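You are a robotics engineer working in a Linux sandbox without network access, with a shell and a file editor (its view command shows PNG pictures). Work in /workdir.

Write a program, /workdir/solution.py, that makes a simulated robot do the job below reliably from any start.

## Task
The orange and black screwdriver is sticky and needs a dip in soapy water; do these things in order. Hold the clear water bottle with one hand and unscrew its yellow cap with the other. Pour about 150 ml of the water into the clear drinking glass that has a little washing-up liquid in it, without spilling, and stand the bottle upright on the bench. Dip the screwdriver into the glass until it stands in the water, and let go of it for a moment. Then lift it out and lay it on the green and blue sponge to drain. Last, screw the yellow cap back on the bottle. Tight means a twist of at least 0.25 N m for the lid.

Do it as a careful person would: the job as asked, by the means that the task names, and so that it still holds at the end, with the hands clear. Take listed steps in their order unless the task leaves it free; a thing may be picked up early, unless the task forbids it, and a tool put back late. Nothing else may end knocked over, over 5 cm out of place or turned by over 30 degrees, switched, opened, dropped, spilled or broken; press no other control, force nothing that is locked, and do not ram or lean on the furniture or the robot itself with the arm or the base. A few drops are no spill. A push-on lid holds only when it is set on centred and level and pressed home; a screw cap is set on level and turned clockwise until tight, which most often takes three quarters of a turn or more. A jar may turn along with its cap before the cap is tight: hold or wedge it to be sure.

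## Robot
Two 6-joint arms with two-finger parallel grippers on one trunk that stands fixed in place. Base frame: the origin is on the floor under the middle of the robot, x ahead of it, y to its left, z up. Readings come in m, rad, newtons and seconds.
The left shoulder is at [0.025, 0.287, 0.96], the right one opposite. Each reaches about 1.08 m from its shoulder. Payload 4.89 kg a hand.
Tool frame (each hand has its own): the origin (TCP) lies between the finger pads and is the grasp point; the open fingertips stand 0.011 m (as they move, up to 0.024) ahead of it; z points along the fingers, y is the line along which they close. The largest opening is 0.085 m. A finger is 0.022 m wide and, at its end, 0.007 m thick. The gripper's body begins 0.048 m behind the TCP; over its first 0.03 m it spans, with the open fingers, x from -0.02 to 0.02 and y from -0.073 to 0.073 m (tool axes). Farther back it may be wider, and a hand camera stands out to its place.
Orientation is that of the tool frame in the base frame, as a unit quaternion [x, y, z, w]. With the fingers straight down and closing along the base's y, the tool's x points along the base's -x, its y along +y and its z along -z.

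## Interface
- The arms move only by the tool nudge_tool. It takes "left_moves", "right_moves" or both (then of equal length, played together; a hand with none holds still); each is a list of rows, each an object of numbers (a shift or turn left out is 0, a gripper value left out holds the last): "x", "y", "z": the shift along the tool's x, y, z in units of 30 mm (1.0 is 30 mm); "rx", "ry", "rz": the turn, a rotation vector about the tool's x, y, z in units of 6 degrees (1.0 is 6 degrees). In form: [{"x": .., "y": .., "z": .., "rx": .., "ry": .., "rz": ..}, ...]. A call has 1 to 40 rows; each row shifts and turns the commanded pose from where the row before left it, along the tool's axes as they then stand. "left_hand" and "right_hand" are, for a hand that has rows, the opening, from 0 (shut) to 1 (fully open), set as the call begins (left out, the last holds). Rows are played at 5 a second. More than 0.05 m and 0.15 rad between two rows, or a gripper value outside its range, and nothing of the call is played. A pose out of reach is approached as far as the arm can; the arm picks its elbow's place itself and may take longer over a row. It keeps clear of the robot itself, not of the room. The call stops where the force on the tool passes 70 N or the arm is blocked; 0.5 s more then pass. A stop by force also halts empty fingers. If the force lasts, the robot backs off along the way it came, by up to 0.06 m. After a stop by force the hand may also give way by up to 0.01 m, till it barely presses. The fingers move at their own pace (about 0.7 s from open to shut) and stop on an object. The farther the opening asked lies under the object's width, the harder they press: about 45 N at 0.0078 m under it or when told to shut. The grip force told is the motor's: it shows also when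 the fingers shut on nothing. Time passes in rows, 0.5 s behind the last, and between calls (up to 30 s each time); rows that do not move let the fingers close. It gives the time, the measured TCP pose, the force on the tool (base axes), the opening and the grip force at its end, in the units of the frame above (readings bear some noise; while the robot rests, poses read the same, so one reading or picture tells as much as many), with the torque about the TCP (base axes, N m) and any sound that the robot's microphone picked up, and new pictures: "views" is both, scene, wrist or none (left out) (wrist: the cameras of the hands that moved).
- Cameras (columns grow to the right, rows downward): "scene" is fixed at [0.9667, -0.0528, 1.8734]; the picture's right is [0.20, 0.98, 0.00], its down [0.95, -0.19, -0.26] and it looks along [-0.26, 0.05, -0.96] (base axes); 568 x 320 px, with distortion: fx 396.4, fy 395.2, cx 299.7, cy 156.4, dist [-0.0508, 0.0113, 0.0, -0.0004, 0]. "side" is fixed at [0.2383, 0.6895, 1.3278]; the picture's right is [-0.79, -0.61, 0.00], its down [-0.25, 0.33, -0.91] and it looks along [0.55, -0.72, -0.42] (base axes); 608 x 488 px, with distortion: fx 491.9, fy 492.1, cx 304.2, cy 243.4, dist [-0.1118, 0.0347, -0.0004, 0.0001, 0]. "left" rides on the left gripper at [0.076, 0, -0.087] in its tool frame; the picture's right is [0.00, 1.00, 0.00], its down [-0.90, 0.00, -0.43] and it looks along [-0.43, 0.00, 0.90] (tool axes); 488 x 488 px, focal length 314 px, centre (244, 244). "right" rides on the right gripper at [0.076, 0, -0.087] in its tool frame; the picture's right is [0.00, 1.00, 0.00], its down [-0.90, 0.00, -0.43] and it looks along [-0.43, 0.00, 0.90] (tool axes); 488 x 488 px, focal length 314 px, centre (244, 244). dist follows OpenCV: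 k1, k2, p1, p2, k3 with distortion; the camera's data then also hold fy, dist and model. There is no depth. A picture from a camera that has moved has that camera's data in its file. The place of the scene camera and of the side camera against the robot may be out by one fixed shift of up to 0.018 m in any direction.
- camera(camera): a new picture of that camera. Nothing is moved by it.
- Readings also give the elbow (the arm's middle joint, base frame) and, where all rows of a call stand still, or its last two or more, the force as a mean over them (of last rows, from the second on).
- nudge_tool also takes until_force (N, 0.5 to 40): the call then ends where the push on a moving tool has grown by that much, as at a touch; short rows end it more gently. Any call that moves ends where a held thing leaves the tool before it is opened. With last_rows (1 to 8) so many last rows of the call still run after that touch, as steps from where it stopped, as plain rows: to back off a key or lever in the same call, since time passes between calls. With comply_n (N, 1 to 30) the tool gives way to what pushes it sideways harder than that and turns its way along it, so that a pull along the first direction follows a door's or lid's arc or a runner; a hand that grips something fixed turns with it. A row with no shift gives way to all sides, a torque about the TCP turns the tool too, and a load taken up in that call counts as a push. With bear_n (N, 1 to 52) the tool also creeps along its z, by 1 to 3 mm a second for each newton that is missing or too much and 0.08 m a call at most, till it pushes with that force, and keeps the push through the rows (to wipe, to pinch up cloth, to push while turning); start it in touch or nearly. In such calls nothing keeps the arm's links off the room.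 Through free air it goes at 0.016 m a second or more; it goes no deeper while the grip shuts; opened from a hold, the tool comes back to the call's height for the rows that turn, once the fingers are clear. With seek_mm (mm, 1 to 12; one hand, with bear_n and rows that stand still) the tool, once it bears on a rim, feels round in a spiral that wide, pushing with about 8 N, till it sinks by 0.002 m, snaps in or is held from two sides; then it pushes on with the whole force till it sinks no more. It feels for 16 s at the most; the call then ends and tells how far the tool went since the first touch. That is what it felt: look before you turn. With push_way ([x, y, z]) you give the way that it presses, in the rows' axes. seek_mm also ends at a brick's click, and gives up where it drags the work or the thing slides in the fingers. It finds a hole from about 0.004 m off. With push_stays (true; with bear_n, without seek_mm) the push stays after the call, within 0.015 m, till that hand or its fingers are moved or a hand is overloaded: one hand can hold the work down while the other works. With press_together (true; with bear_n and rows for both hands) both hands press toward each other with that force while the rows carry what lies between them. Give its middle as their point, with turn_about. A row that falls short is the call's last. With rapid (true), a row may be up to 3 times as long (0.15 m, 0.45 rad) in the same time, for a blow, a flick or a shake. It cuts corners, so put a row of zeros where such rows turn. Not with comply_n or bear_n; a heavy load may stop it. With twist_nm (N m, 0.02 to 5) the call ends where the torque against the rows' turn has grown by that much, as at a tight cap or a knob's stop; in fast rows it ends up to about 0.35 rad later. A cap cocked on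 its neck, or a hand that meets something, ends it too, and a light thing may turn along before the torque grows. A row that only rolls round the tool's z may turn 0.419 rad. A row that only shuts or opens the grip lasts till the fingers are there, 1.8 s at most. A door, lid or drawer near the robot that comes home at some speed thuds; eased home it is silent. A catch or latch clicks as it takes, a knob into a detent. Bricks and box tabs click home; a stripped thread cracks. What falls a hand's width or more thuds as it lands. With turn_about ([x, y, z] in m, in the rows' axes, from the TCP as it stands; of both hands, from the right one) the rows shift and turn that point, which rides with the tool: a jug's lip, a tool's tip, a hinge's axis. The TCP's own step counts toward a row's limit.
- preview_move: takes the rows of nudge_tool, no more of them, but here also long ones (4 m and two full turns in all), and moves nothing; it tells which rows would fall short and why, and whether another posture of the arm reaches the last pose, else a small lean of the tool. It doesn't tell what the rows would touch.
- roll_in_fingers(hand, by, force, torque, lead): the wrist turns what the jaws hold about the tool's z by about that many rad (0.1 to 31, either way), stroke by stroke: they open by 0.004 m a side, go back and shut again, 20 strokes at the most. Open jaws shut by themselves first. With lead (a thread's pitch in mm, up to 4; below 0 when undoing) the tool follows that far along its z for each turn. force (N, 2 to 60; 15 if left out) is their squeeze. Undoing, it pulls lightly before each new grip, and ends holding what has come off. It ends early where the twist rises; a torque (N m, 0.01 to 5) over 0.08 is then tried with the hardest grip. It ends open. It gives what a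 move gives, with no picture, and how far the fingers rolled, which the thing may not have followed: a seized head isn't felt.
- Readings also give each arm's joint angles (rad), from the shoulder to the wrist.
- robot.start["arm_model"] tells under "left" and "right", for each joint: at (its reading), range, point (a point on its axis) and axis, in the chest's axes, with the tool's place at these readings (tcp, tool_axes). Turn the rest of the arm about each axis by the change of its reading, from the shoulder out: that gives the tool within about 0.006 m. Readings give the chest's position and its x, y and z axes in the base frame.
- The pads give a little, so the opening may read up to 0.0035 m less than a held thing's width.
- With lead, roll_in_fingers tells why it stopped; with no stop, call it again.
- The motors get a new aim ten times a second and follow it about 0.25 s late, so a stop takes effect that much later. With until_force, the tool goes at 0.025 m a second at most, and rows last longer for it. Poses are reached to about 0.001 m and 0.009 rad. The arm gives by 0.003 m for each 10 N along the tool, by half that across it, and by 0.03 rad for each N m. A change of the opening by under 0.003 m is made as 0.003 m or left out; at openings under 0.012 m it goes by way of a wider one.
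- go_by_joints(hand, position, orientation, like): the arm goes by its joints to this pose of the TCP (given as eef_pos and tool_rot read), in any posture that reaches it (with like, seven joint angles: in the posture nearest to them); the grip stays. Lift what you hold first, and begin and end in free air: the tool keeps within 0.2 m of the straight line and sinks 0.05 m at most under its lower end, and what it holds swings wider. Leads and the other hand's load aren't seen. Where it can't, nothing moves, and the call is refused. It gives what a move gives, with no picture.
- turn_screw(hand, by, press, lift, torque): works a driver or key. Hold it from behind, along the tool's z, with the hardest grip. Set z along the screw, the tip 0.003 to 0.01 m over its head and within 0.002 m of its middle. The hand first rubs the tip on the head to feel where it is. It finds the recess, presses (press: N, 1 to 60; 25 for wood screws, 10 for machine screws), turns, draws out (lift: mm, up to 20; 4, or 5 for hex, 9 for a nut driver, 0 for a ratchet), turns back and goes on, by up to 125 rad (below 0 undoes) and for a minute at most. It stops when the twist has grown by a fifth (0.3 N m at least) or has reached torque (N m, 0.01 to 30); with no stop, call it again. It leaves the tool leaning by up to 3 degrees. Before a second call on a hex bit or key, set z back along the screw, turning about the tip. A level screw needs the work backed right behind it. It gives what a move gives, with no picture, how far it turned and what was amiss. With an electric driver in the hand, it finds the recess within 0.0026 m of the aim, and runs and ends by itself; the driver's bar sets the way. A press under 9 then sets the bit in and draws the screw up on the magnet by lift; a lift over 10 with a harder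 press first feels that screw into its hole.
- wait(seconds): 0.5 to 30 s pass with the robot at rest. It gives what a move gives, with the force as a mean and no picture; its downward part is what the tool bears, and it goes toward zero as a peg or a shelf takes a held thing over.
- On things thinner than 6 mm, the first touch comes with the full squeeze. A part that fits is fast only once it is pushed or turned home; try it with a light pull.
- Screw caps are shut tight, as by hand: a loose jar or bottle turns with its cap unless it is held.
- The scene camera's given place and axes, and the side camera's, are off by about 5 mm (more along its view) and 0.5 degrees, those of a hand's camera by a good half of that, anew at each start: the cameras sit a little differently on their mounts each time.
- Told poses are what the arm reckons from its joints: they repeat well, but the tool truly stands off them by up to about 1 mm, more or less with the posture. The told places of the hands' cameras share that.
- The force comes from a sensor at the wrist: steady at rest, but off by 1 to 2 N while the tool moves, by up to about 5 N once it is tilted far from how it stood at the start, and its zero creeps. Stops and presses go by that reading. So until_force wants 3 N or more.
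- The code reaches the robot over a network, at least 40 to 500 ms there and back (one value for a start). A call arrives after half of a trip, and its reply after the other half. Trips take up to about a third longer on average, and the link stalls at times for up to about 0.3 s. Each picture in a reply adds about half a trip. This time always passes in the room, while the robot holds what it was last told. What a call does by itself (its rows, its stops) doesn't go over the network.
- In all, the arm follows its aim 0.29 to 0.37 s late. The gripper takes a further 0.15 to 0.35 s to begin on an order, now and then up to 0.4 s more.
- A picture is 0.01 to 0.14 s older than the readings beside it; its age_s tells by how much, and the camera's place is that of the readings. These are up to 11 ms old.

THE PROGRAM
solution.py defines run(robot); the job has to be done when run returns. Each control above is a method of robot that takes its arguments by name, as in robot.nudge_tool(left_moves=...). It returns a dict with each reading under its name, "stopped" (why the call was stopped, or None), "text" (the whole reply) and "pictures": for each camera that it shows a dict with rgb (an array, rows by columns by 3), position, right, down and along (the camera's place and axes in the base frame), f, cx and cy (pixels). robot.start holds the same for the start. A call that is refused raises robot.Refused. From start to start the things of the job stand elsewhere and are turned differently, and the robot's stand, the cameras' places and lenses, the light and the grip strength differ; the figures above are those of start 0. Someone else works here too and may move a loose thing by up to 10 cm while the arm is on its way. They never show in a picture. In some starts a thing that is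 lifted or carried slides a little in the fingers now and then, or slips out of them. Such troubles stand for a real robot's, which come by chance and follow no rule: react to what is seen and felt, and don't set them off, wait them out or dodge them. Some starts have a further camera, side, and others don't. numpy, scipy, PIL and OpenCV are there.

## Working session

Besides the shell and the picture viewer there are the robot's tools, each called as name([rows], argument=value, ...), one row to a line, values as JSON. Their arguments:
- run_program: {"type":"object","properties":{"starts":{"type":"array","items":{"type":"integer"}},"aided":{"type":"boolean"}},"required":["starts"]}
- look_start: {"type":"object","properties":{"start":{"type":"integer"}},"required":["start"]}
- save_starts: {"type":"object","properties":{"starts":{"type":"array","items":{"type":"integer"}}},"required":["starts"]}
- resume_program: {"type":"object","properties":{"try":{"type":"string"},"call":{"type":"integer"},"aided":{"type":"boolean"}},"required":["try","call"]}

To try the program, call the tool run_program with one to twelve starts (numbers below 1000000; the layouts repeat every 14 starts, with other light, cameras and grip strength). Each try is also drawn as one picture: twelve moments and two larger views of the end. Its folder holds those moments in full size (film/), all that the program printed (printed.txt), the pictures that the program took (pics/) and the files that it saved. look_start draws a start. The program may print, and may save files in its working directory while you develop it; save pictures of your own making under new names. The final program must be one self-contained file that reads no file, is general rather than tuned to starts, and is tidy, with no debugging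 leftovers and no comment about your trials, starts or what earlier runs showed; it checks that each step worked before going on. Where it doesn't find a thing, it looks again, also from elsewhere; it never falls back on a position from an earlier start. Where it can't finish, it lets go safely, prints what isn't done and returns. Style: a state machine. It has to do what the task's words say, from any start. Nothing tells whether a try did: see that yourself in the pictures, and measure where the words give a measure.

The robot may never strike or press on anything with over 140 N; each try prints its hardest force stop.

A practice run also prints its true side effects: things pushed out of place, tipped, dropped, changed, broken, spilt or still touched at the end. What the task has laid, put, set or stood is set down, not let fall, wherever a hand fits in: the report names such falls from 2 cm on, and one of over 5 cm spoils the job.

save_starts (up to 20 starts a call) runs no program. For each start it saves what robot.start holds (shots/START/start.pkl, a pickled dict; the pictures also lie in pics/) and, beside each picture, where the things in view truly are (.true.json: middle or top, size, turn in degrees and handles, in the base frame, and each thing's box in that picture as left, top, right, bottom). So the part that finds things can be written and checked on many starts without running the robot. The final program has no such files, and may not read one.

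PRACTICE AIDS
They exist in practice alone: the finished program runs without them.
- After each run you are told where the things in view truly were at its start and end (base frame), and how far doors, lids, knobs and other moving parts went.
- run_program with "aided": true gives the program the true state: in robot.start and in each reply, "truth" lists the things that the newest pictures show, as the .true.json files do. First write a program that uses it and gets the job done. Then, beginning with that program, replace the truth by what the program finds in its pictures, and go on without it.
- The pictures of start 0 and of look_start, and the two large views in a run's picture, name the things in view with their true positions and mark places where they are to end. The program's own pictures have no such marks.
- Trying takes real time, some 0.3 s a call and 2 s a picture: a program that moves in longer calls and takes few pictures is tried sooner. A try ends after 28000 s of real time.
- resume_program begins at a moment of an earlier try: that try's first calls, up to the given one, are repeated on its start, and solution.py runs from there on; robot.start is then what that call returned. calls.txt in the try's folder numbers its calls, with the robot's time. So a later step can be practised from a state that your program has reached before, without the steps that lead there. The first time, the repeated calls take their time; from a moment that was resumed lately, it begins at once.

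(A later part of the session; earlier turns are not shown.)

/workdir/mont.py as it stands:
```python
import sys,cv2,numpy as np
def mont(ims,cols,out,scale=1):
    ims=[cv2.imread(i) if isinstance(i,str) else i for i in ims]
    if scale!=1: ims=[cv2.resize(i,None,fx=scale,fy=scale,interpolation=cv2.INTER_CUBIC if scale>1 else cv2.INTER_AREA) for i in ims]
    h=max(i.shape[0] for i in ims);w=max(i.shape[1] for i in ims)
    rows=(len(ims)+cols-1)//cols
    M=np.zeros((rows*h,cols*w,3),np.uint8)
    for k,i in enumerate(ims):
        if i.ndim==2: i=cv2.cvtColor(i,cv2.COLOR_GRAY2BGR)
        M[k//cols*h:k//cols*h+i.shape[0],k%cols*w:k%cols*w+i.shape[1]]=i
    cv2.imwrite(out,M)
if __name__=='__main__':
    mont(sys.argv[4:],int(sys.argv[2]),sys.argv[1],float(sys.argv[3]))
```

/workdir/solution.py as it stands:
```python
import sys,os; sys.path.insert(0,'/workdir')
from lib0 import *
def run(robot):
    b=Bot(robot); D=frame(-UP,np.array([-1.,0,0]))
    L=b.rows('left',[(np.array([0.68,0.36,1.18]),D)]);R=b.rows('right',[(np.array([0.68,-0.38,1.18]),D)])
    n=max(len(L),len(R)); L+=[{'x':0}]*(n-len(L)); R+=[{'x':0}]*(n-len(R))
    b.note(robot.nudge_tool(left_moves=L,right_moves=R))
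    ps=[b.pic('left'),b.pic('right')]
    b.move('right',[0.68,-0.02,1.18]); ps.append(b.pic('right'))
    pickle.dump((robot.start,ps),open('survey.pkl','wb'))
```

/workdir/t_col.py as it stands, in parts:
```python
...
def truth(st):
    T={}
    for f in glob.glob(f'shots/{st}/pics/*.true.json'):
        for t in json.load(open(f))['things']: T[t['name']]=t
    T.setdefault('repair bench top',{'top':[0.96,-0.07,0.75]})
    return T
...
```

View /workdir/v/a.png

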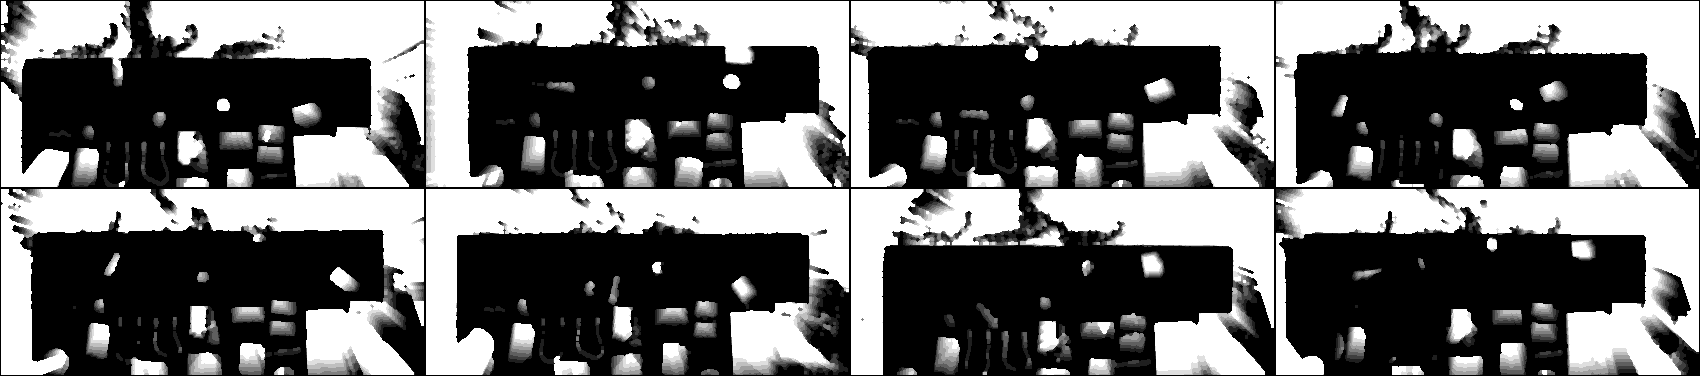

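```bash
cd /workdir && ls && ls runs && cat build.py && cat src/1_core.py
```

```text
__pycache__
build.py
kin.py
lib0.py
mont.py
pics
runs
shots
sol.py
solution.py
src
start0
t_col.py
t_ortho.py
t_survey.py
v
002_start9
003_start9
004_start9
005_start9
006_start9
007_start0
007_start1
007_start11
007_start13
007_start4
007_start5
007_start6
007_start8
import glob,sys
src=''.join(open(f).read() for f in sorted(glob.glob('/workdir/src/[0-9]_*.py')))
open('/workdir/sol.py','w').write(src)
mode=sys.argv[1] if len(sys.argv)>1 else None
if mode=='final': open('/workdir/solution.py','w').write(src)
elif mode: open('/workdir/solution.py','w').write(src+'\n\n'+open(f'/workdir/src/{mode}.py').read())
"""Pour water into a glass of soap, dip a screwdriver in it, drain it on a sponge, recap the bottle.

The file has five parts: geometry, the robot, sight, a model of the bench with a planner on it,
and the state machine that does the job. Lengths are in m, angles in rad, volumes in ml.
"""
import itertools
import math
from collections import Counter, namedtuple

import cv2
import numpy as np
from scipy import ndimage
from scipy.spatial.transform import Rotation, Slerp

BENCH = 0.75
UP = np.array([0.0, 0.0, 1.0])
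AHEAD = np.array([1.0, 0.0, 0.0])
DEG = math.pi / 180

# The things are round: each is a table of (distance along its axis, radius there).
BOTTLE = np.array([[0, .026], [.008, .032], [.136, .032], [.19, .013], [.193, .017], [.2, .017],
                   [.203, .014], [.213, .0135]])
RING = np.array([[.1965, .016], [.2015, .016]])
CAP = np.array([[0, .016], [.0115, .016], [.013, .0145]])
HANDLE = np.array([[0, .007], [.003, .012], [.009, .0158], [.02, .0168], [.05, .0162], [.082, .0133],
                   [.1, .0135], [.105, .012], [.107, .009]])
DRIVER = np.vstack([HANDLE, [[.108, .003], [.204, .003]]])
GLASS_INSIDE = np.array([[.011, .029], [.11, .0335]])
MOUTH, LIP_RADIUS, CAP_SEAT, CAP_HEIGHT = 0.213, 0.012, 0.203, 0.013
DRIVER_LENGTH, HANDLE_RADIUS, DRIVER_BALANCE = 0.204, 0.016, 0.062
HANDLE_BANDS = (0.017, 0.083)  # the handle is black between these, orange outside
GLASS_RIM, GLASS_RADIUS, GLASS_FLOOR, SOAP_LEVEL = 0.11, 0.035, 0.011, 0.018
SPONGE_SIZE = (0.09, 0.06, 0.032)


class Setback(Exception):
    """A step did not work; the state machine decides what to do next."""


# ---------------------------------------------------------------- geometry

def dot(a, b):
    return np.sum(a * b, axis=-1, keepdims=True)


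def length(v):
    return np.linalg.norm(v, axis=-1)


def unit(v):
    return v / np.maximum(length(v), 1e-9)[..., None]


def heading(angle):
    angle = np.asarray(angle, float)
    return np.stack([np.cos(angle), np.sin(angle), np.zeros_like(angle)], axis=-1)


def bearing(v):
    return np.arctan2(v[..., 1], v[..., 0])


def level(v):
    return v * [1.0, 1.0, 0.0]


def on_bench(xy, height=0.0):
    xy = np.asarray(xy, float)[..., :2]
    return np.concatenate([xy, np.full_like(xy[..., :1], BENCH + height)], axis=-1)


def around(count):
    return np.arange(count) * 2 * math.pi / count


def ramp(value, low, high):
    return np.clip((value - low) / (high - low), 0.0, 1.0)


def pose(position, z, x):
    """4x4 poses with their z along z and their x as near to x as can be."""
    position, z, x = np.broadcast_arrays(position, z, x)
    z = unit(z)
    x = unit(x - dot(x, z) * z)
    poses = np.zeros(z.shape[:-1] + (4, 4))
    poses[..., :3, :] = np.stack([x, np.cross(z, x), z, position], axis=-1)
    poses[..., 3, 3] = 1.0
    return poses


def place_of(poses):
    return poses[..., :3, 3]


def moved(poses, shift):
    return pose(place_of(poses) + shift, poses[..., :3, 2], poses[..., :3, 0])


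def raised(poses, height):
    return moved(poses, height * UP)


def backed(poses, distance):
    return moved(poses, -distance * poses[..., :3, 2])


def apply(poses, points):
    return points @ np.swapaxes(poses[..., :3, :3], -1, -2) + poses[..., None, :3, 3]


def course(*poses):
    """Key poses, for one candidate or for many, stacked into paths."""
    return np.stack(np.broadcast_arrays(*poses), axis=-3)


def strides(poses):
    """The shifts and the turns between successive poses."""
    turns = Rotation.from_matrix(poses[:, :3, :3])
    return length(np.diff(place_of(poses), axis=0)), (turns[:-1].inv() * turns[1:]).magnitude()


def resample(poses, step, turn, ease=1):
    """The path in strides no longer than step and turn, speeding up and down over ease strides."""
    shifts, turns = strides(poses)
    marks = np.concatenate([[0], np.cumsum(np.maximum(shifts / step, turns / turn) + 1e-6)])
    for count in itertools.count(1):
        index = np.arange(count)
        weights = np.minimum(1.0, np.minimum(index + 1, count - index) / ease)
        if weights.sum() >= marks[-1]:
            break
    at = np.minimum(np.concatenate([[0], np.cumsum(weights)]) * marks[-1] / weights.sum(), marks[-1])
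    axes = Slerp(marks, Rotation.from_matrix(poses[:, :3, :3]))(at).as_matrix()
    places = np.stack([np.interp(at, marks, column) for column in place_of(poses).T], axis=-1)
    return pose(places, axes[:, :, 2], axes[:, :, 0])


def axis_pose(origin, axis):
    """A pose for a round thing: its z is the thing's axis."""
    return pose(origin, axis, np.where(np.abs(axis[..., 2:]) < 0.9, UP, AHEAD))


def balls_along(profile, spacing=0.018):
    """Spheres (x, y, z, radius) on the z axis that stand in for a round thing."""
    inset = 0.6 * profile[0, 1]
    span = profile[-1, 0] - inset
    along = inset + np.linspace(0, span, max(1, round(span / spacing)))
    return np.column_stack([0 * along, 0 * along, along, np.interp(along, *profile.T) + 0.002])


def carried(poses, balls):
    places = apply(poses, balls[..., :3])
    return np.concatenate([places, np.broadcast_to(balls[..., 3:], places.shape[:-1] + (1,))], axis=-1)


def gap_between(first, second):
    """Least gap from each set of spheres in first to the spheres in second."""
    a, b = first[..., :3], second[..., :3]
    squares = dot(a, a) - 2 * a @ np.swapaxes(b, -1, -2) + np.swapaxes(dot(b, b), -1, -2)
    return (np.sqrt(np.maximum(squares, 0)) - first[..., 3:] - second[..., None, :, 3]).min(axis=(-1, -2))


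# ---------------------------------------------------------------- the robot

UPPER_ARM, FOREARM, WRIST_SIDE, WRIST_LINK, HAND_LENGTH = 0.425, 0.392, 0.134, 0.1, 0.242
FULL_OPENING, FINGERTIP = 0.085, 0.023
CAMERA_PLACE, CAMERA_TILT = np.array([0.076, 0.0, -0.0875]), math.asin(0.43)
LINK_BALLS, WRIST_BALLS, FINGER_BALLS = 10, 6, 4

Load = namedtuple("Load", "name pose width")  # a held thing, its pose in the tool frame
PROFILES = {"bottle": BOTTLE, "cap": CAP, "driver": DRIVER}


def hand_balls(opening):
    """Spheres that cover the gripper and its camera, in the tool frame; the pads come last."""
    shut, half = 1 - opening / FULL_OPENING, opening / 2
    knuckle = np.array([0, 0.055 - 0.005 * shut, -0.085 + 0.022 * shut, 0.018])
    finger = np.array([0, half + 0.015, -0.045 + 0.018 * shut, 0.016])
    pads = [[0, half + 0.002, z + 0.012 * shut, 0.01] for z in (-0.014, 0.002)]
    body = [[0, 0, -0.135, .042], [0, 0, -0.095, .04], [0.085, 0, -0.1, .027], [0.055, 0, -0.115, .015],
            [-0.043, 0, -0.1, .024]]
    sides = np.array([knuckle, (knuckle + finger) / 2, finger, *pads])
    return np.vstack([body, np.stack([sides, sides * [1, -1, 1, 1]], axis=1).reshape(-1, 4)])


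class Arm:
    """Kinematics, shape and latest readings of one arm.

    Each tool pose has two wrist postures: the plain one suits work from above, the flipped one
    keeps the wrist high when the hand is level.
    """

    def __init__(self, name, start):
        model = start["arm_model"][name]
        self.name = name
        self.side = 1.0 if name == "left" else -1.0
        self.base = np.add(start["chest position"], model["point"][0])
        self.limits = np.delete(np.array(model["range"]), 2, axis=0)
        self.load = None
        self.read(start)

    def read(self, reply):
        axes = Rotation.from_quat(reply[self.name + "_tool_rot"]).as_matrix()
        self.pose = pose(np.array(reply[self.name + "_eef_pos"]), axes[:, 2], axes[:, 0])
        self.joints = np.delete(reply[self.name + "_joint angles"], 2)
        self.flipped = bool(self.joints[4] < 0)
        self.opening = reply[self.name + "_grip_width"]
        self.force = np.array(reply[self.name + "_wrist_force"])

    def holds(self, name):
        return self.load is not None and self.load.name == name

    def home(self, flipped):
        """A pose well above the bench on the arm's own side."""
        place = np.array([0.62 if flipped else 0.52, 0.44 * self.side, 1.17])
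        return pose(place, AHEAD - 0.5 * UP, UP) if flipped else pose(place, -UP, -AHEAD)

    def _plane(self, swing):
        return heading(-self.side * swing), heading(-self.side * (swing + math.pi / 2))

    def solve(self, poses, flipped):
        """Joint angles for the poses, NaN where they are out of reach."""
        x, y, z = (poses[..., :3, i] for i in range(3))
        wrist = place_of(poses) - HAND_LENGTH * z - self.base
        sign = -1.0 if flipped else 1.0
        with np.errstate(invalid="ignore"):
            swing = -self.side * bearing(wrist) - np.arcsin(WRIST_SIDE / length(level(wrist)))
            out, inward = self._plane(swing)
            pitch = np.arctan2(-sign * dot(z, out)[..., 0], -sign * z[..., 2])
            link = np.cos(pitch)[..., None] * out - np.sin(pitch)[..., None] * UP
            end = wrist - WRIST_LINK * link
            far, high = dot(end, out)[..., 0], end[..., 2]
            elbow = np.arccos((far ** 2 + high ** 2 - UPPER_ARM ** 2 - FOREARM ** 2) / (2 * UPPER_ARM * FOREARM))
            shoulder = np.arctan2(far, high) - np.arctan2(FOREARM * np.sin(elbow), UPPER_ARM + FOREARM * np.cos(elbow))
            middle = self.limits[3].mean()
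            bend = (shoulder + elbow - pitch - middle + math.pi) % (2 * math.pi) + middle - math.pi
            yaw = sign * np.arccos(np.clip(dot(z, inward)[..., 0], -1, 1))
            roll = np.arctan2(-self.side * dot(y, link), -dot(x, link))[..., 0]
        return np.stack([swing, shoulder, elbow, bend, yaw, roll], axis=-1)

    def frames(self, joints):
        """The tool's poses, and spheres that cover the links and the wrist."""
        _, shoulder, elbow, bend, yaw, roll = (joints[..., i, None] for i in range(6))
        out, inward = self._plane(joints[..., 0])
        pitch = shoulder + elbow - bend
        knee = self.base + UPPER_ARM * (np.sin(shoulder) * out + np.cos(shoulder) * UP)
        end = knee + FOREARM * (np.sin(shoulder + elbow) * out + np.cos(shoulder + elbow) * UP)
        link = np.cos(pitch) * out - np.sin(pitch) * UP
        z = np.cos(yaw) * inward - np.sin(yaw) * (np.sin(pitch) * out + np.cos(pitch) * UP)
        x = self.side * np.sin(roll) * np.cross(z, link) - np.cos(roll) * link
        corner = end + WRIST_SIDE * inward
        wrist = corner + WRIST_LINK * link
        places = ([self.base + part * (knee - self.base) + WRIST_SIDE * inward for part in (0.4, 0.7, 1.0)]
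                  + [knee + part * (end - knee) for part in (0, 0.2, 0.37, 0.54, 0.7, 0.85, 1.0)]
                  + [end + 0.065 * inward, corner - 0.015 * link, corner + 0.045 * link,
                     wrist - 0.015 * z, wrist + 0.03 * z, wrist + 0.07 * z])
        radii = np.array([.06, .06, .075, .068, .05, .047, .047, .047, .047, .058, .045, .05, .045, .05, .045, .043])
        places = np.stack(places, axis=-2)
        balls = np.concatenate([places, np.broadcast_to(radii[:, None], places.shape[:-1] + (1,))], axis=-1)
        return pose(wrist + HAND_LENGTH * z, z, x), balls

    def balls(self, joints, opening, load):
        """Spheres for links, wrist, hand and held thing, in this order."""
        tool, links = self.frames(joints)
        parts = [links, carried(tool, hand_balls(opening))]
        if load is not None:
            parts.append(carried(tool @ load.pose, balls_along(PROFILES[load.name])))
        return np.concatenate(parts, axis=-2)

    def balls_now(self):
        return self.balls(self.joints, self.opening, self.load)

    def freedom(self, joints):
        """How far the joints are from their ends and from singular postures, scaled like a gap."""
        to_ends = np.minimum(joints - self.limits[:, 0], self.limits[:, 1] - joints).min(axis=-1)
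        return np.minimum.reduce([0.15 * (to_ends - 0.03), 0.1 * (joints[..., 2] - 0.2),
                                  0.1 * (np.abs(np.sin(joints[..., 4])) - 0.15)])


class Dropped(Setback):
    """A held thing has left the fingers."""

    def __init__(self, name):
        super().__init__(f"the {name} slipped out of the fingers")
        self.name = name


class Rig:
    """The robot's controls, in terms of poses."""

    def __init__(self, robot):
        self.robot = robot
        self.left, self.right = self.arms = Arm("left", robot.start), Arm("right", robot.start)

    def other(self, arm):
        return self.left if arm is self.right else self.right

    def call(self, control, **arguments):
        try:
            reply = getattr(self.robot, control)(**arguments)
        except self.robot.Refused as refusal:
            raise Setback(f"{control} was refused: {refusal}") from refusal
        for arm in self.arms:
            arm.read(reply)
        for arm in self.arms:
            if arm.load is not None and arm.opening < 0.6 * arm.load.width:
                name, arm.load = arm.load.name, None
                raise Dropped(name)
        return reply

    def follow(self, arm, poses, step=0.035, turn=0.12, touch=None):
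        """Move through the poses. With touch (N), stop at that push and tell whether it came."""
        path = np.concatenate([arm.pose[None], np.reshape(poses, (-1, 4, 4))])
        path = resample(path, step, turn, ease=1 if touch else 3)[1:]
        options = {"until_force": touch} if touch else {}
        while len(path):
            batch, path = path[:38], path[38:]
            stops = resample(np.stack([arm.pose, batch[0]]), 0.045, 0.14)[:-1]
            steps = np.concatenate([stops, batch])
            steps = np.linalg.inv(steps[:-1]) @ steps[1:]
            numbers = np.hstack([place_of(steps) / 0.03, Rotation.from_matrix(steps[:, :3, :3]).as_rotvec() / (6 * DEG)])
            rows = [dict(zip(("x", "y", "z", "rx", "ry", "rz"), row)) for row in numbers.round(5).tolist()]
            reply = self.call("nudge_tool", **{arm.name + "_moves": rows}, **options)
            if reply["stopped"] and touch:
                return True
            shift, twist = strides(np.stack([arm.pose, batch[-1]]))
            if reply["stopped"] or shift[0] > 0.012 or twist[0] > 0.06:
                raise Setback(f"the {arm.name} hand fell short ({reply['stopped'] or 'out of reach'})")
        return False

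    def fingers(self, arm, opening):
        self.call("nudge_tool", **{arm.name + "_moves": [{"x": 0}], arm.name + "_hand": min(1.0, opening / FULL_OPENING)})

    def release(self, arm, opening):
        arm.load = None
        self.fingers(arm, opening)
        if arm.opening < opening - 0.008:
            self.wait(1.0)

    def wait(self, seconds):
        self.call("wait", seconds=seconds)

    def change_posture(self, arm, flipped):
        goal = arm.home(flipped)
        self.call("go_by_joints", hand=arm.name, position=place_of(goal).tolist(),
                  orientation=Rotation.from_matrix(goal[:3, :3]).as_quat().tolist(),
                  like=np.insert(arm.solve(goal, flipped), 2, 0.0).tolist())
        if arm.flipped != flipped:
            raise Setback(f"the {arm.name} wrist did not change its posture")

    def picture(self, camera):
        return self.robot.camera(camera=camera)["pictures"][camera]
```

```bash
cd /workdir && cat src/2_sight.py && cat t_survey.py && cat t_col.py | head -30
```

```text
# ---------------------------------------------------------------- sight

GRID_STEP = 0.004
GRID = on_bench(np.stack(np.meshgrid(np.arange(0.4, 1.15, GRID_STEP), np.arange(-0.85, 0.85, GRID_STEP),
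                                     indexing="ij"), axis=-1))


class View:
    """One picture as layers that tell how far each pixel has a colour, from 0 to 1.

    Colours count relative to the bench's, which takes out the light and the camera's cast.
    """

    def __init__(self, picture, tint, screens):
        self.camera = picture
        self.place = np.asarray(picture["position"], float)
        self.axes = np.array([picture[name] for name in ("right", "down", "along")], float)
        self.size = np.array(picture["rgb"].shape[1::-1])
        self._draw_screens(screens)
        logs = np.log(cv2.GaussianBlur(picture["rgb"].astype(np.float32), (0, 0), 0.7) + 6)
        red, blue, light = logs[..., 0] - logs[..., 1], logs[..., 2] - logs[..., 1], logs[..., 1]
        self.tint = tint or self._bench_tint(red, blue)
        red, blue = red - self.tint[0], blue - self.tint[1]
        wooden = (np.abs(red) < 0.05) & (np.abs(blue) < 0.08)
        light = light - np.median(light[wooden] if wooden.any() else light)
        self.layers = {
            "red": red, "cool": blue, "light": light,
            "bare": (wooden & (np.abs(light + 0.1) < 0.5)).astype(np.float32),
            "yellow": ramp(-blue, 0.2, 0.7) * ramp(np.abs(red - 0.06), 0.24, 0.14),
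            "orange": ramp(red, 0.08, 0.28) * ramp(red, 0.8, 0.6) * ramp(blue, -0.7, -0.45),
            "green": ramp(-red, 0.2, 0.5) * ramp(-blue, -0.15, 0.05),
            "blue": ramp(blue - 0.5 * red, 0.06, 0.26) * ramp(red, -0.5, -0.3),
            "black": ramp(-light, 0.1, 0.55) * ramp(blue - red, 0.0, 0.16),
        }

    def _draw_screens(self, balls):
        """Note at each pixel how far away the robot is, where it stands in the picture."""
        self.screen = np.full(self.size[::-1], 9.0, np.float32)
        local = (balls[:, :3] - self.place) @ self.axes.T
        for ball, radius in sorted(zip(local, balls[:, 3]), key=lambda pair: -pair[0][2]):
            if ball[2] > 1.2 * radius and length(ball[:2]) < 2 * ball[2]:
                side = unit(np.cross(ball, [0.3, 1.0, 0.0]))
                circle = heading(around(16))[:, :2] @ [side, np.cross(unit(ball), side)]
                rim = self.project(self.place + (ball + radius * circle) @ self.axes)
                cv2.fillConvexPoly(self.screen, np.clip(rim, -3000, 3000).round().astype(np.int32), float(ball[2] - radius))

    def _bench_tint(self, red, blue):
        spots = GRID[(np.abs(GRID[..., 0] - 0.76) < 0.08) & (np.abs(GRID[..., 1]) < 0.55)]
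        pixels = self.project(spots[self.sees(spots)])
        if len(pixels) < 50:
            return float(np.median(red)), float(np.median(blue))
        return tuple(float(np.median(self._pick(layer, pixels))) for layer in (red, blue))

    def depth(self, points):
        return (points - self.place) @ self.axes[2]

    def scale(self, point):
        """Pixels to the metre at that point."""
        return self.camera["f"] / max(self.depth(point), 0.02)

    def project(self, points):
        local = (points - self.place) @ self.axes.T
        slope = np.clip(local[..., :2] / np.maximum(local[..., 2:], 1e-4), -30, 30)
        if "dist" in self.camera:
            k1, k2, _, _, k3 = self.camera["dist"]
            square = np.minimum(dot(slope, slope), 1.5)
            slope = slope * (1 + square * (k1 + square * (k2 + square * k3)))
        focal = [self.camera["f"], self.camera.get("fy", self.camera["f"])]
        return slope * focal + [self.camera["cx"] - 0.5, self.camera["cy"] - 0.5]

    @staticmethod
    def _pick(image, pixels, order=1):
        return ndimage.map_coordinates(image, [pixels[..., 1], pixels[..., 0]], order=order, mode="nearest")

    def sample(self, layer, pixels):
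        return self._pick(self.layers[layer], pixels)

    def sees(self, points):
        """Which points lie in the picture and are not behind the robot."""
        pixels, depth = self.project(points), self.depth(points)
        inside = np.all((pixels > 2) & (pixels < self.size - 3), axis=-1) & (depth > 0.02)
        return inside & (depth < self._pick(self.screen, pixels, order=0))

    def from_above(self, layer, height):
        """The layer as a map of the plane at that height over the bench."""
        points = GRID + height * UP
        return self.sample(layer, self.project(points)) * self.sees(points)

    def blobs(self, layer, height, radius, near, count=5):
        """Places at that height where a patch of the colour about that large stands out."""
        plan = self.from_above(layer, height)
        width = 0.65 * radius / GRID_STEP
        score = ndimage.gaussian_filter(plan, width) - ndimage.gaussian_filter(plan, 2 * width)
        peaks = (score == ndimage.maximum_filter(score, round(2 * width) + 1)) & (score > 0.04)
        if near is not None:
            peaks &= length(level(GRID - near)) < 0.2
        return GRID[peaks][np.argsort(-score[peaks])[:count]]


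# A mark is a stretch of a thing's outline: points in the thing's frame, their outward normals in
# the picture, the layer that shows it, and the width of the line if it is no edge but a line.
Mark = namedtuple("Mark", "layer points normals width", defaults=[0.0])
Sighting = namedtuple("Sighting", "pose quality distance")


def hoops(profile, count=32):
    circle = heading(around(count))
    return np.vstack([radius * circle + along * UP for along, radius in profile])


def normals_of(tangents):
    return unit(tangents[:, ::-1] * [1, -1])


def outline(view, placed, cloud, count=48):
    """Points evenly spread round the silhouette of a convex cloud, and their normals."""
    pixels = view.project(apply(placed, cloud))
    loop = cv2.convexHull(pixels.astype(np.float32), returnPoints=False)[:, 0]
    loop = np.append(loop, loop[0])
    walked = np.concatenate([[0], np.cumsum(length(np.diff(pixels[loop], axis=0)))])
    at = np.linspace(0, walked[-1], count, endpoint=False)
    spread = np.stack([np.interp(at, walked, column) for column in np.hstack([cloud, pixels])[loop].T], axis=-1)
    normals = normals_of(np.roll(spread[:, 3:], -1, axis=0) - np.roll(spread[:, 3:], 1, axis=0))
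    return spread[:, :3], normals * np.sign(dot(normals, spread[:, 3:] - spread[:, 3:].mean(axis=0)))


def solid(layer, cloud):
    """The marks of a convex thing of one colour."""
    return lambda view, placed: [Mark(layer, *outline(view, placed, cloud))]


cap_marks = solid("yellow", hoops(CAP))
ring_marks = solid("yellow", hoops(RING))
capped_marks = solid("yellow", hoops(np.vstack([RING, CAP + [CAP_SEAT, 0]])))
sponge_marks = solid("green", np.array(
    [np.sign(spoke) * (np.array([SPONGE_SIZE[0], SPONGE_SIZE[1], 0]) / 2 - 0.008) * [1, 1, 0] + 0.008 * spoke + z * UP
     for spoke in heading(around(16) + 0.2) for z in (SPONGE_SIZE[2] - 0.007, SPONGE_SIZE[2])]))


def liquid_column(surface):
    heights = np.array([GLASS_FLOOR, surface])
    return np.column_stack([heights, np.interp(heights, *GLASS_INSIDE.T) + 0.0005])


def glass_marks(surface):
    """The glass shows by the blue liquid that reaches up to surface, and by its thin dark rim."""
    def marks(view, placed):
        rim = outline(view, placed, hoops([[GLASS_RIM - 0.001, GLASS_RADIUS]]), 32)
        return [Mark("blue", *outline(view, placed, hoops(liquid_column(surface)))), Mark("light", *rim, 0.002)]
    return marks


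def driver_marks(view, placed):
    points, normals = outline(view, placed, hoops(HANDLE, 24), 72)
    from_black = np.abs(points[:, 2] - np.mean(HANDLE_BANDS)) - np.ptp(HANDLE_BANDS) / 2
    marks = [Mark(layer, points[part], normals[part])
             for layer, part in (("orange", from_black > 0.002), ("black", from_black < -0.004))]
    forward = unit(np.diff(view.project(apply(placed, np.array([0 * UP, 0.1 * UP]))), axis=0))
    facing = bearing(apply(np.linalg.inv(placed), view.place[None])[0])
    for along, sign in zip(HANDLE_BANDS, (1, -1)):
        arc = np.interp(along, *HANDLE.T) * heading(facing + np.linspace(-0.9, 0.9, 7)) + along * UP
        marks.append(Mark("orange", arc, np.repeat(sign * forward, len(arc), axis=0)))
    shaft = np.linspace(0.115, DRIVER_LENGTH - 0.004, 16)[:, None] * UP
    return marks + [Mark("light", shaft, np.repeat(normals_of(forward), len(shaft), axis=0), 0.006)]


def trace(view, placed, mark, reach):
    """Where across the mark, within reach, the picture shows it: offsets in pixels, and strengths."""
    points = apply(placed, mark.points)
    scale = view.scale(points.mean(axis=0))
    span = max(2.5, reach * scale)
    offsets = np.linspace(-span, span, 2 * min(20, math.ceil(1.5 * span)) + 1)
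    pixels = view.project(points)[:, None] + offsets[:, None] * mark.normals[:, None]

    def across(shift):
        return view.sample(mark.layer, pixels + shift * mark.normals[:, None])

    if mark.width:
        half = max(0.8, mark.width * scale / 2)
        core = np.stack([across(part * half) for part in (-0.5, 0.0, 0.5)])
        response = 3.0 * np.minimum(*(np.abs(core - across(side * (half + 2))).mean(axis=0) for side in (-1, 1)))
    else:
        half = max(1.5, 0.2 * span)
        response = (across(-half) + across(-half / 2) - across(half / 2) - across(half)) / 2
    best = np.argmax(response * (1 - 0.3 * np.abs(offsets) / span), axis=1)[:, None]
    strength = np.take_along_axis(response, best, axis=1)
    weights = np.maximum(response - 0.7 * strength, 0) * (np.abs(offsets - offsets[best]) <= 2 * half) + 1e-9
    return (weights * offsets).sum(axis=1) / weights.sum(axis=1), strength[:, 0]


def fit(views, marks_of, guess, moves, reaches=(0.014, 0.008, 0.004, 0.003), trust=0.02):
    """Shift and turn a thing from its guessed pose until its marks lie on the pictures' edges.

    Each row of moves is a way in which it is free: a shift and a turn about its origin, in the
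    base's axes. The quality is the share of the marks in view that the pictures bear out.
    """
    def posed(amounts):
        shift, turn = np.split(amounts @ moves, 2)
        axes = Rotation.from_rotvec(turn).as_matrix() @ guess[:3, :3]
        return pose(place_of(guess) + shift, axes[:, 2], axes[:, 0])

    amounts = np.zeros(len(moves))
    for reach in reaches:
        placed, rows, total = posed(amounts), [], 0
        nudged = np.stack([posed(amounts + 1e-4 * way) for way in np.eye(len(moves))])
        for view in views:
            for mark in marks_of(view, placed):
                total += len(mark.points)
                seen = view.sees(apply(placed, mark.points))
                if not seen.any():
                    continue
                mark = mark._replace(points=mark.points[seen], normals=mark.normals[seen])
                scale = view.scale(place_of(placed))
                offsets, strengths = trace(view, placed, mark, reach)
                flow = view.project(apply(nudged, mark.points)) - view.project(apply(placed, mark.points))
                slopes = dot(flow, mark.normals)[..., 0].T / 1e-4
                spread = np.full(len(offsets), max(1.0, reach * scale / 3))
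                rows.append(np.column_stack([offsets, strengths, spread, slopes]))
        if sum(map(len, rows)) < 0.3 * total / len(views):
            return Sighting(guess, 0.0, math.inf)
        rows = np.vstack(rows)
        (offsets, strengths, spread), slopes = rows[:, :3].T, rows[:, 3:]
        change = np.zeros(len(moves))
        for _ in range(6):
            weights = ramp(strengths, 0.2, 0.6) / (spread ** 2 + (offsets - slopes @ change) ** 2)
            stiffness = np.eye(len(moves)) / trust ** 2
            change = np.linalg.solve(slopes.T * weights @ slopes + stiffness,
                                     slopes.T * weights @ offsets - stiffness @ amounts)
        amounts = amounts + change
    agreed = ramp(strengths, 0.15, 0.4) * (np.abs(offsets - slopes @ change) < 1.5 * spread)
    quality = agreed.sum() / max(len(agreed), 0.6 * total / len(views))
    placed = posed(amounts)
    return Sighting(placed, quality, min(length(place_of(placed) - view.place) for view in views))


def shifts(*ways):
    return np.array([np.concatenate([way, np.zeros(3)]) for way in ways])


def turns(*ways):
    """Turns, sized so that a unit moves a point 0.1 m from the origin as far as a unit shift."""
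    return np.array([np.concatenate([np.zeros(3), 10 * way]) for way in ways])


SLIDING = shifts(AHEAD, np.cross(UP, AHEAD))
SLIDING_AND_TURNING = np.vstack([SLIDING, turns(UP)])


def upright(place, yaw=0.0):
    return pose(on_bench(place), UP, heading(yaw))


def round_guesses(layer, height, radius):
    return lambda view, near: [upright(spot) for spot in view.blobs(layer, height, radius, near)]


def sponge_guesses(view, near):
    return [upright(spot, yaw) for spot in view.blobs("green", SPONGE_SIZE[2], 0.035, near, 3) for yaw in around(8)[:4]]


def lying_driver_guesses(height):
    """Any two orange patches as far apart as the handle's ends, with black between them."""
    def guesses(view, near):
        found = []
        for rear, front in itertools.permutations(view.blobs("orange", height, 0.012, near, 14) + height * UP, 2):
            if abs(length(front - rear) - 0.085) < 0.016 and view.sample("black", view.project((rear + front)[None] / 2)) > 0.25:
                axis = unit(front - rear)
                found.append(axis_pose((rear + front) / 2 - 0.052 * axis, axis))
        return found
    return guesses


def locate(views, guesses, marks_of, moves, near=None):
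    """The pose that most pictures bear out best, as the nearest good one sees it, or None."""
    sightings = [[fit([view], marks_of, guess, moves) for guess in guesses(view, near)] for view in views]

    def backers(sighting):
        for others in sightings:
            alike = [other for other in others if length(place_of(other.pose - sighting.pose)) < 0.04]
            if alike:
                yield max(alike, key=lambda other: other.quality)

    good = [sighting for each in sightings for sighting in each if sighting.quality > 0.6]
    if not good:
        return None
    best = max(good, key=lambda sighting: sum(max(0.0, other.quality - 0.45) for other in backers(sighting)))
    return max(backers(best), key=lambda other: (other.quality - 0.5) / other.distance).pose


def front_edge(views):
    """The x at which the bench's wood gives way to the redder floor, on the robot's side."""
    steps = np.zeros(len(GRID) - 6)
    for view in views:
        seen = view.sees(GRID) & (np.abs(GRID[..., 1]) < 0.55)
        red, bare = view.from_above("red", 0.0), view.from_above("bare", 0.0)
        rise = np.clip(red[:-6] - red[6:], -0.05, 0.08) * bare[6:] * (seen[:-6] & seen[6:])
        steps += rise.sum(axis=1)
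    return GRID[3 + np.argmax(ndimage.uniform_filter1d(steps, 5)), 0, 0]


def clutter_heights(views, top=0.11):
    """How high things may stand at each place: no higher than where a camera sees bare wood behind."""
    filled, heights = np.ones(GRID.shape[:2], bool), np.zeros(GRID.shape[:2])
    layer = top / 8
    for height in np.arange(8) * layer:
        for view in views:
            filled &= view.from_above("bare", height) < 0.9
        heights += layer * ndimage.binary_opening(ndimage.binary_closing(filled), np.ones((3, 3)))
    return heights


from sol import *
import pickle,glob,time,sys
from t_col import truth
from mont import mont
np.set_printoptions(precision=3,suppress=True,linewidth=200)
def own(pic):
    C=np.eye(4); C[:3,:3]=np.array([-pic['down'],pic['right'],pic['along']]).T; C[:3,3]=pic['position']
    K=np.eye(4); K[:3,:3]=Rotation.from_rotvec([0,-CAMERA_TILT,0]).as_matrix(); K[:3,3]=CAMERA_PLACE
    return carried(C@np.linalg.inv(K),hand_balls(0.085))
out=[]
for st in range(20):
    T=truth(st); s=pickle.load(open(f'shots/{st}/start.pkl','rb')); balls=np.vstack([Arm(h,s).balls_now() for h in ('left','right')])
    t0=time.time()
    vs=[View(s['pictures']['scene'],None,balls)]
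    f=glob.glob(f'runs/007_start{st}/survey.pkl')
    if f: vs+=[View(p,None,own(p)) for p in pickle.load(open(f[0],'rb'))[1]]
    else: vs+=[View(s['pictures'][h],None,balls) for h in ('left','right')]
    line=f'{st:2d}{"*" if f else " "} edge {front_edge(vs)-T["repair bench top"]["top"][0]+0.375:+.3f}'
    for name,key,g,m,mv in (('bottle','water bottle',round_guesses('yellow',0.21,0.016),capped_marks,SLIDING),('glass','drinking glass',round_guesses('blue',0.015,0.03),glass_marks(SOAP_LEVEL),SLIDING),('sponge','sponge',sponge_guesses,sponge_marks,SLIDING_AND_TURNING),('driver','cross screwdriver',lying_driver_guesses(HANDLE_RADIUS),driver_marks,SLIDING_AND_TURNING)):
        def c(P): return (place_of(P)+(0.102*P[:3,2] if name=='driver' else 0)-T[key]['centre'])[:2]
        P=locate(vs,g,m,mv); S=[fit([v],m,x,mv) for v in vs for x in g(v,None)]
        ok=lambda z: length(c(z.pose))<0.03 and (name!='driver' or z.pose[:3,2]@heading(T[key]['yaw']*DEG)>0)
        line+=f' | {name} '+('None' if P is None else str((c(P)*1000).round().astype(int)))+f' q{max([z.quality for z in S if ok(z)]+[0]):.2f}/{max([z.quality for z in S if not ok(z)]+[0]):.2f}'
    print(line,f'{time.time()-t0:.1f}s')
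    if f: out.append((clutter_heights(vs)/0.11*255).astype(np.uint8))
mont(out,4,'v/a.png')
from lib0 import *
import glob,json,collections
def truth(st):
    T={}
    for f in glob.glob(f'shots/{st}/pics/*.true.json'):
        for t in json.load(open(f))['things']: T[t['name']]=t
    T.setdefault('repair bench top',{'top':[0.96,-0.07,0.75]})
    return T
if __name__=='__main__':
  S=collections.defaultdict(list); refs=[]
  for st in range(20):
    T=truth(st); s=pickle.load(open(f'shots/{st}/start.pkl','rb')); ps=[s['pictures']['scene']]
    for f in glob.glob(f'runs/007_start{st}/survey.pkl'): ps+=pickle.load(open(f,'rb'))[1]
    e=T['repair bench top']['top'][0]-0.375
    for p in ps:
        L=np.log(cv2.GaussianBlur(p['rgb'].astype(np.float32),(0,0),0.8)+6); F=np.dstack([L[...,0]-L[...,1],L[...,2]-L[...,1],L[...,1]])
        def samp(P):
            uv=(project(p,P)-0.5).round().astype(int); h,w=F.shape[:2]
            ok=(uv[:,0]>=0)&(uv[:,0]<w)&(uv[:,1]>=0)&(uv[:,1]<(h if w>500 else 290)); return F[uv[ok,1],uv[ok,0]]
        rng=np.random.default_rng(0)
        B=samp(np.c_[rng.uniform(e+0.02,e+0.24,3000),rng.uniform(-0.6,0.55,3000),np.full(3000,0.75)]); ref=np.median(B,0); refs.append(ref)
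        S['bench'].append(B-ref)
        S['floor'].append(samp(np.c_[rng.uniform(e-0.06,e-0.02,500),rng.uniform(-0.6,0.55,500),np.full(500,0.75)])-ref)
        disc=lambda c,r:np.array(c)+np.c_[rng.uniform(-r,r,(50,2)),np.zeros(50)]
        sd=T['cross screwdriver']; d=heading(math.radians(sd['yaw'])); c=np.array(sd['centre'])
        for k,P in dict(cap=disc(np.array(T['lid']['centre'])+[0,0,0.006],0.005),sponge=disc(np.array(T['sponge']['centre'])+[0,0,0.016],0.015),orange=disc(c-0.007*d,0.003),black=disc(c-0.05*d,0.005),soap=disc(np.array(T['drinking glass']['centre'])-[0,0,0.038],0.012)).items():
            S[k].append(samp(P)-ref)
  print('ref',np.percentile(refs,[0,50,100],axis=0).T)
  for k,v in S.items():
    v=np.vstack(v); print(k,*[np.percentile(v[:,i],[3,15,50,85,97]).round(2) for i in range(3)])
```

View /workdir/start0/pics/000_scene.png

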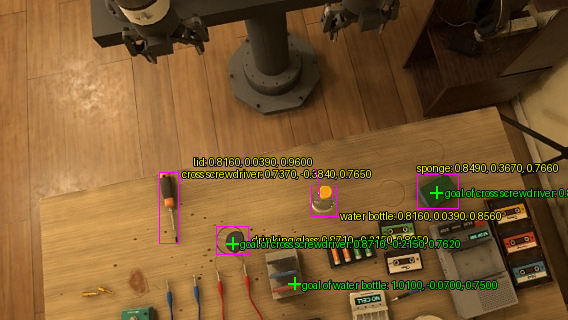

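```bash
cd /workdir && cat mont.py && nproc && free -g && python3 -c "
from t_col import truth
import json
for st in range(14):
    T=truth(st)
    print(st, 'edge %.3f'%(T['repair bench top']['top'][0]-0.375), *[f\"{k[:6]} {T[k]['centre'][0]:.3f},{T[k]['centre'][1]:.3f}\"+(f\" y{T[k]['yaw']:.0f}\" if k in('sponge','cross screwdriver') else '') for k in ('water bottle','drinking glass','cross screwdriver','sponge')], sep=' | ')
print(json.dumps(truth(0)))
" && python3 - <<'E'
import pickle,glob
from mont import mont
ims=[]
for st in (0,4,5,8):
    ims+= [p['rgb'] for p in pickle.load(open(f'/workdir/runs/007_start{st}/survey.pkl','rb'))[1]]
mont(ims,6,'/workdir/v/a.png',0.64)
E
```

```text
import sys,cv2,numpy as np
def mont(ims,cols,out,scale=1):
    ims=[cv2.imread(i) if isinstance(i,str) else i for i in ims]
    if scale!=1: ims=[cv2.resize(i,None,fx=scale,fy=scale,interpolation=cv2.INTER_CUBIC if scale>1 else cv2.INTER_AREA) for i in ims]
    h=max(i.shape[0] for i in ims);w=max(i.shape[1] for i in ims)
    rows=(len(ims)+cols-1)//cols
    M=np.zeros((rows*h,cols*w,3),np.uint8)
    for k,i in enumerate(ims):
        if i.ndim==2: i=cv2.cvtColor(i,cv2.COLOR_GRAY2BGR)
        M[k//cols*h:k//cols*h+i.shape[0],k%cols*w:k%cols*w+i.shape[1]]=i
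    cv2.imwrite(out,M)
if __name__=='__main__':
    mont(sys.argv[4:],int(sys.argv[2]),sys.argv[1],float(sys.argv[3]))
2
               total        used        free      shared  buff/cache   available
Mem:               3           0           3           0           0           3
Swap:              0           0           0Traceback (most recent call last):
  File "<string>", line 6, in <module>
    print(st, 'edge %.3f'%(T['repair bench top']['top'][0]-0.375), *[f"{k[:6]} {T[k]['centre'][0]:.3f},{T[k]['centre'][1]:.3f}"+(f" y{T[k]['yaw']:.0f}" if k in('sponge','cross screwdriver') else '') for k in ('water bottle','drinking glass','cross screwdriver','sponge')], sep=' | ')
                                                                                                                                      ~~~~^^^^^^^
KeyError: 'yaw'
```

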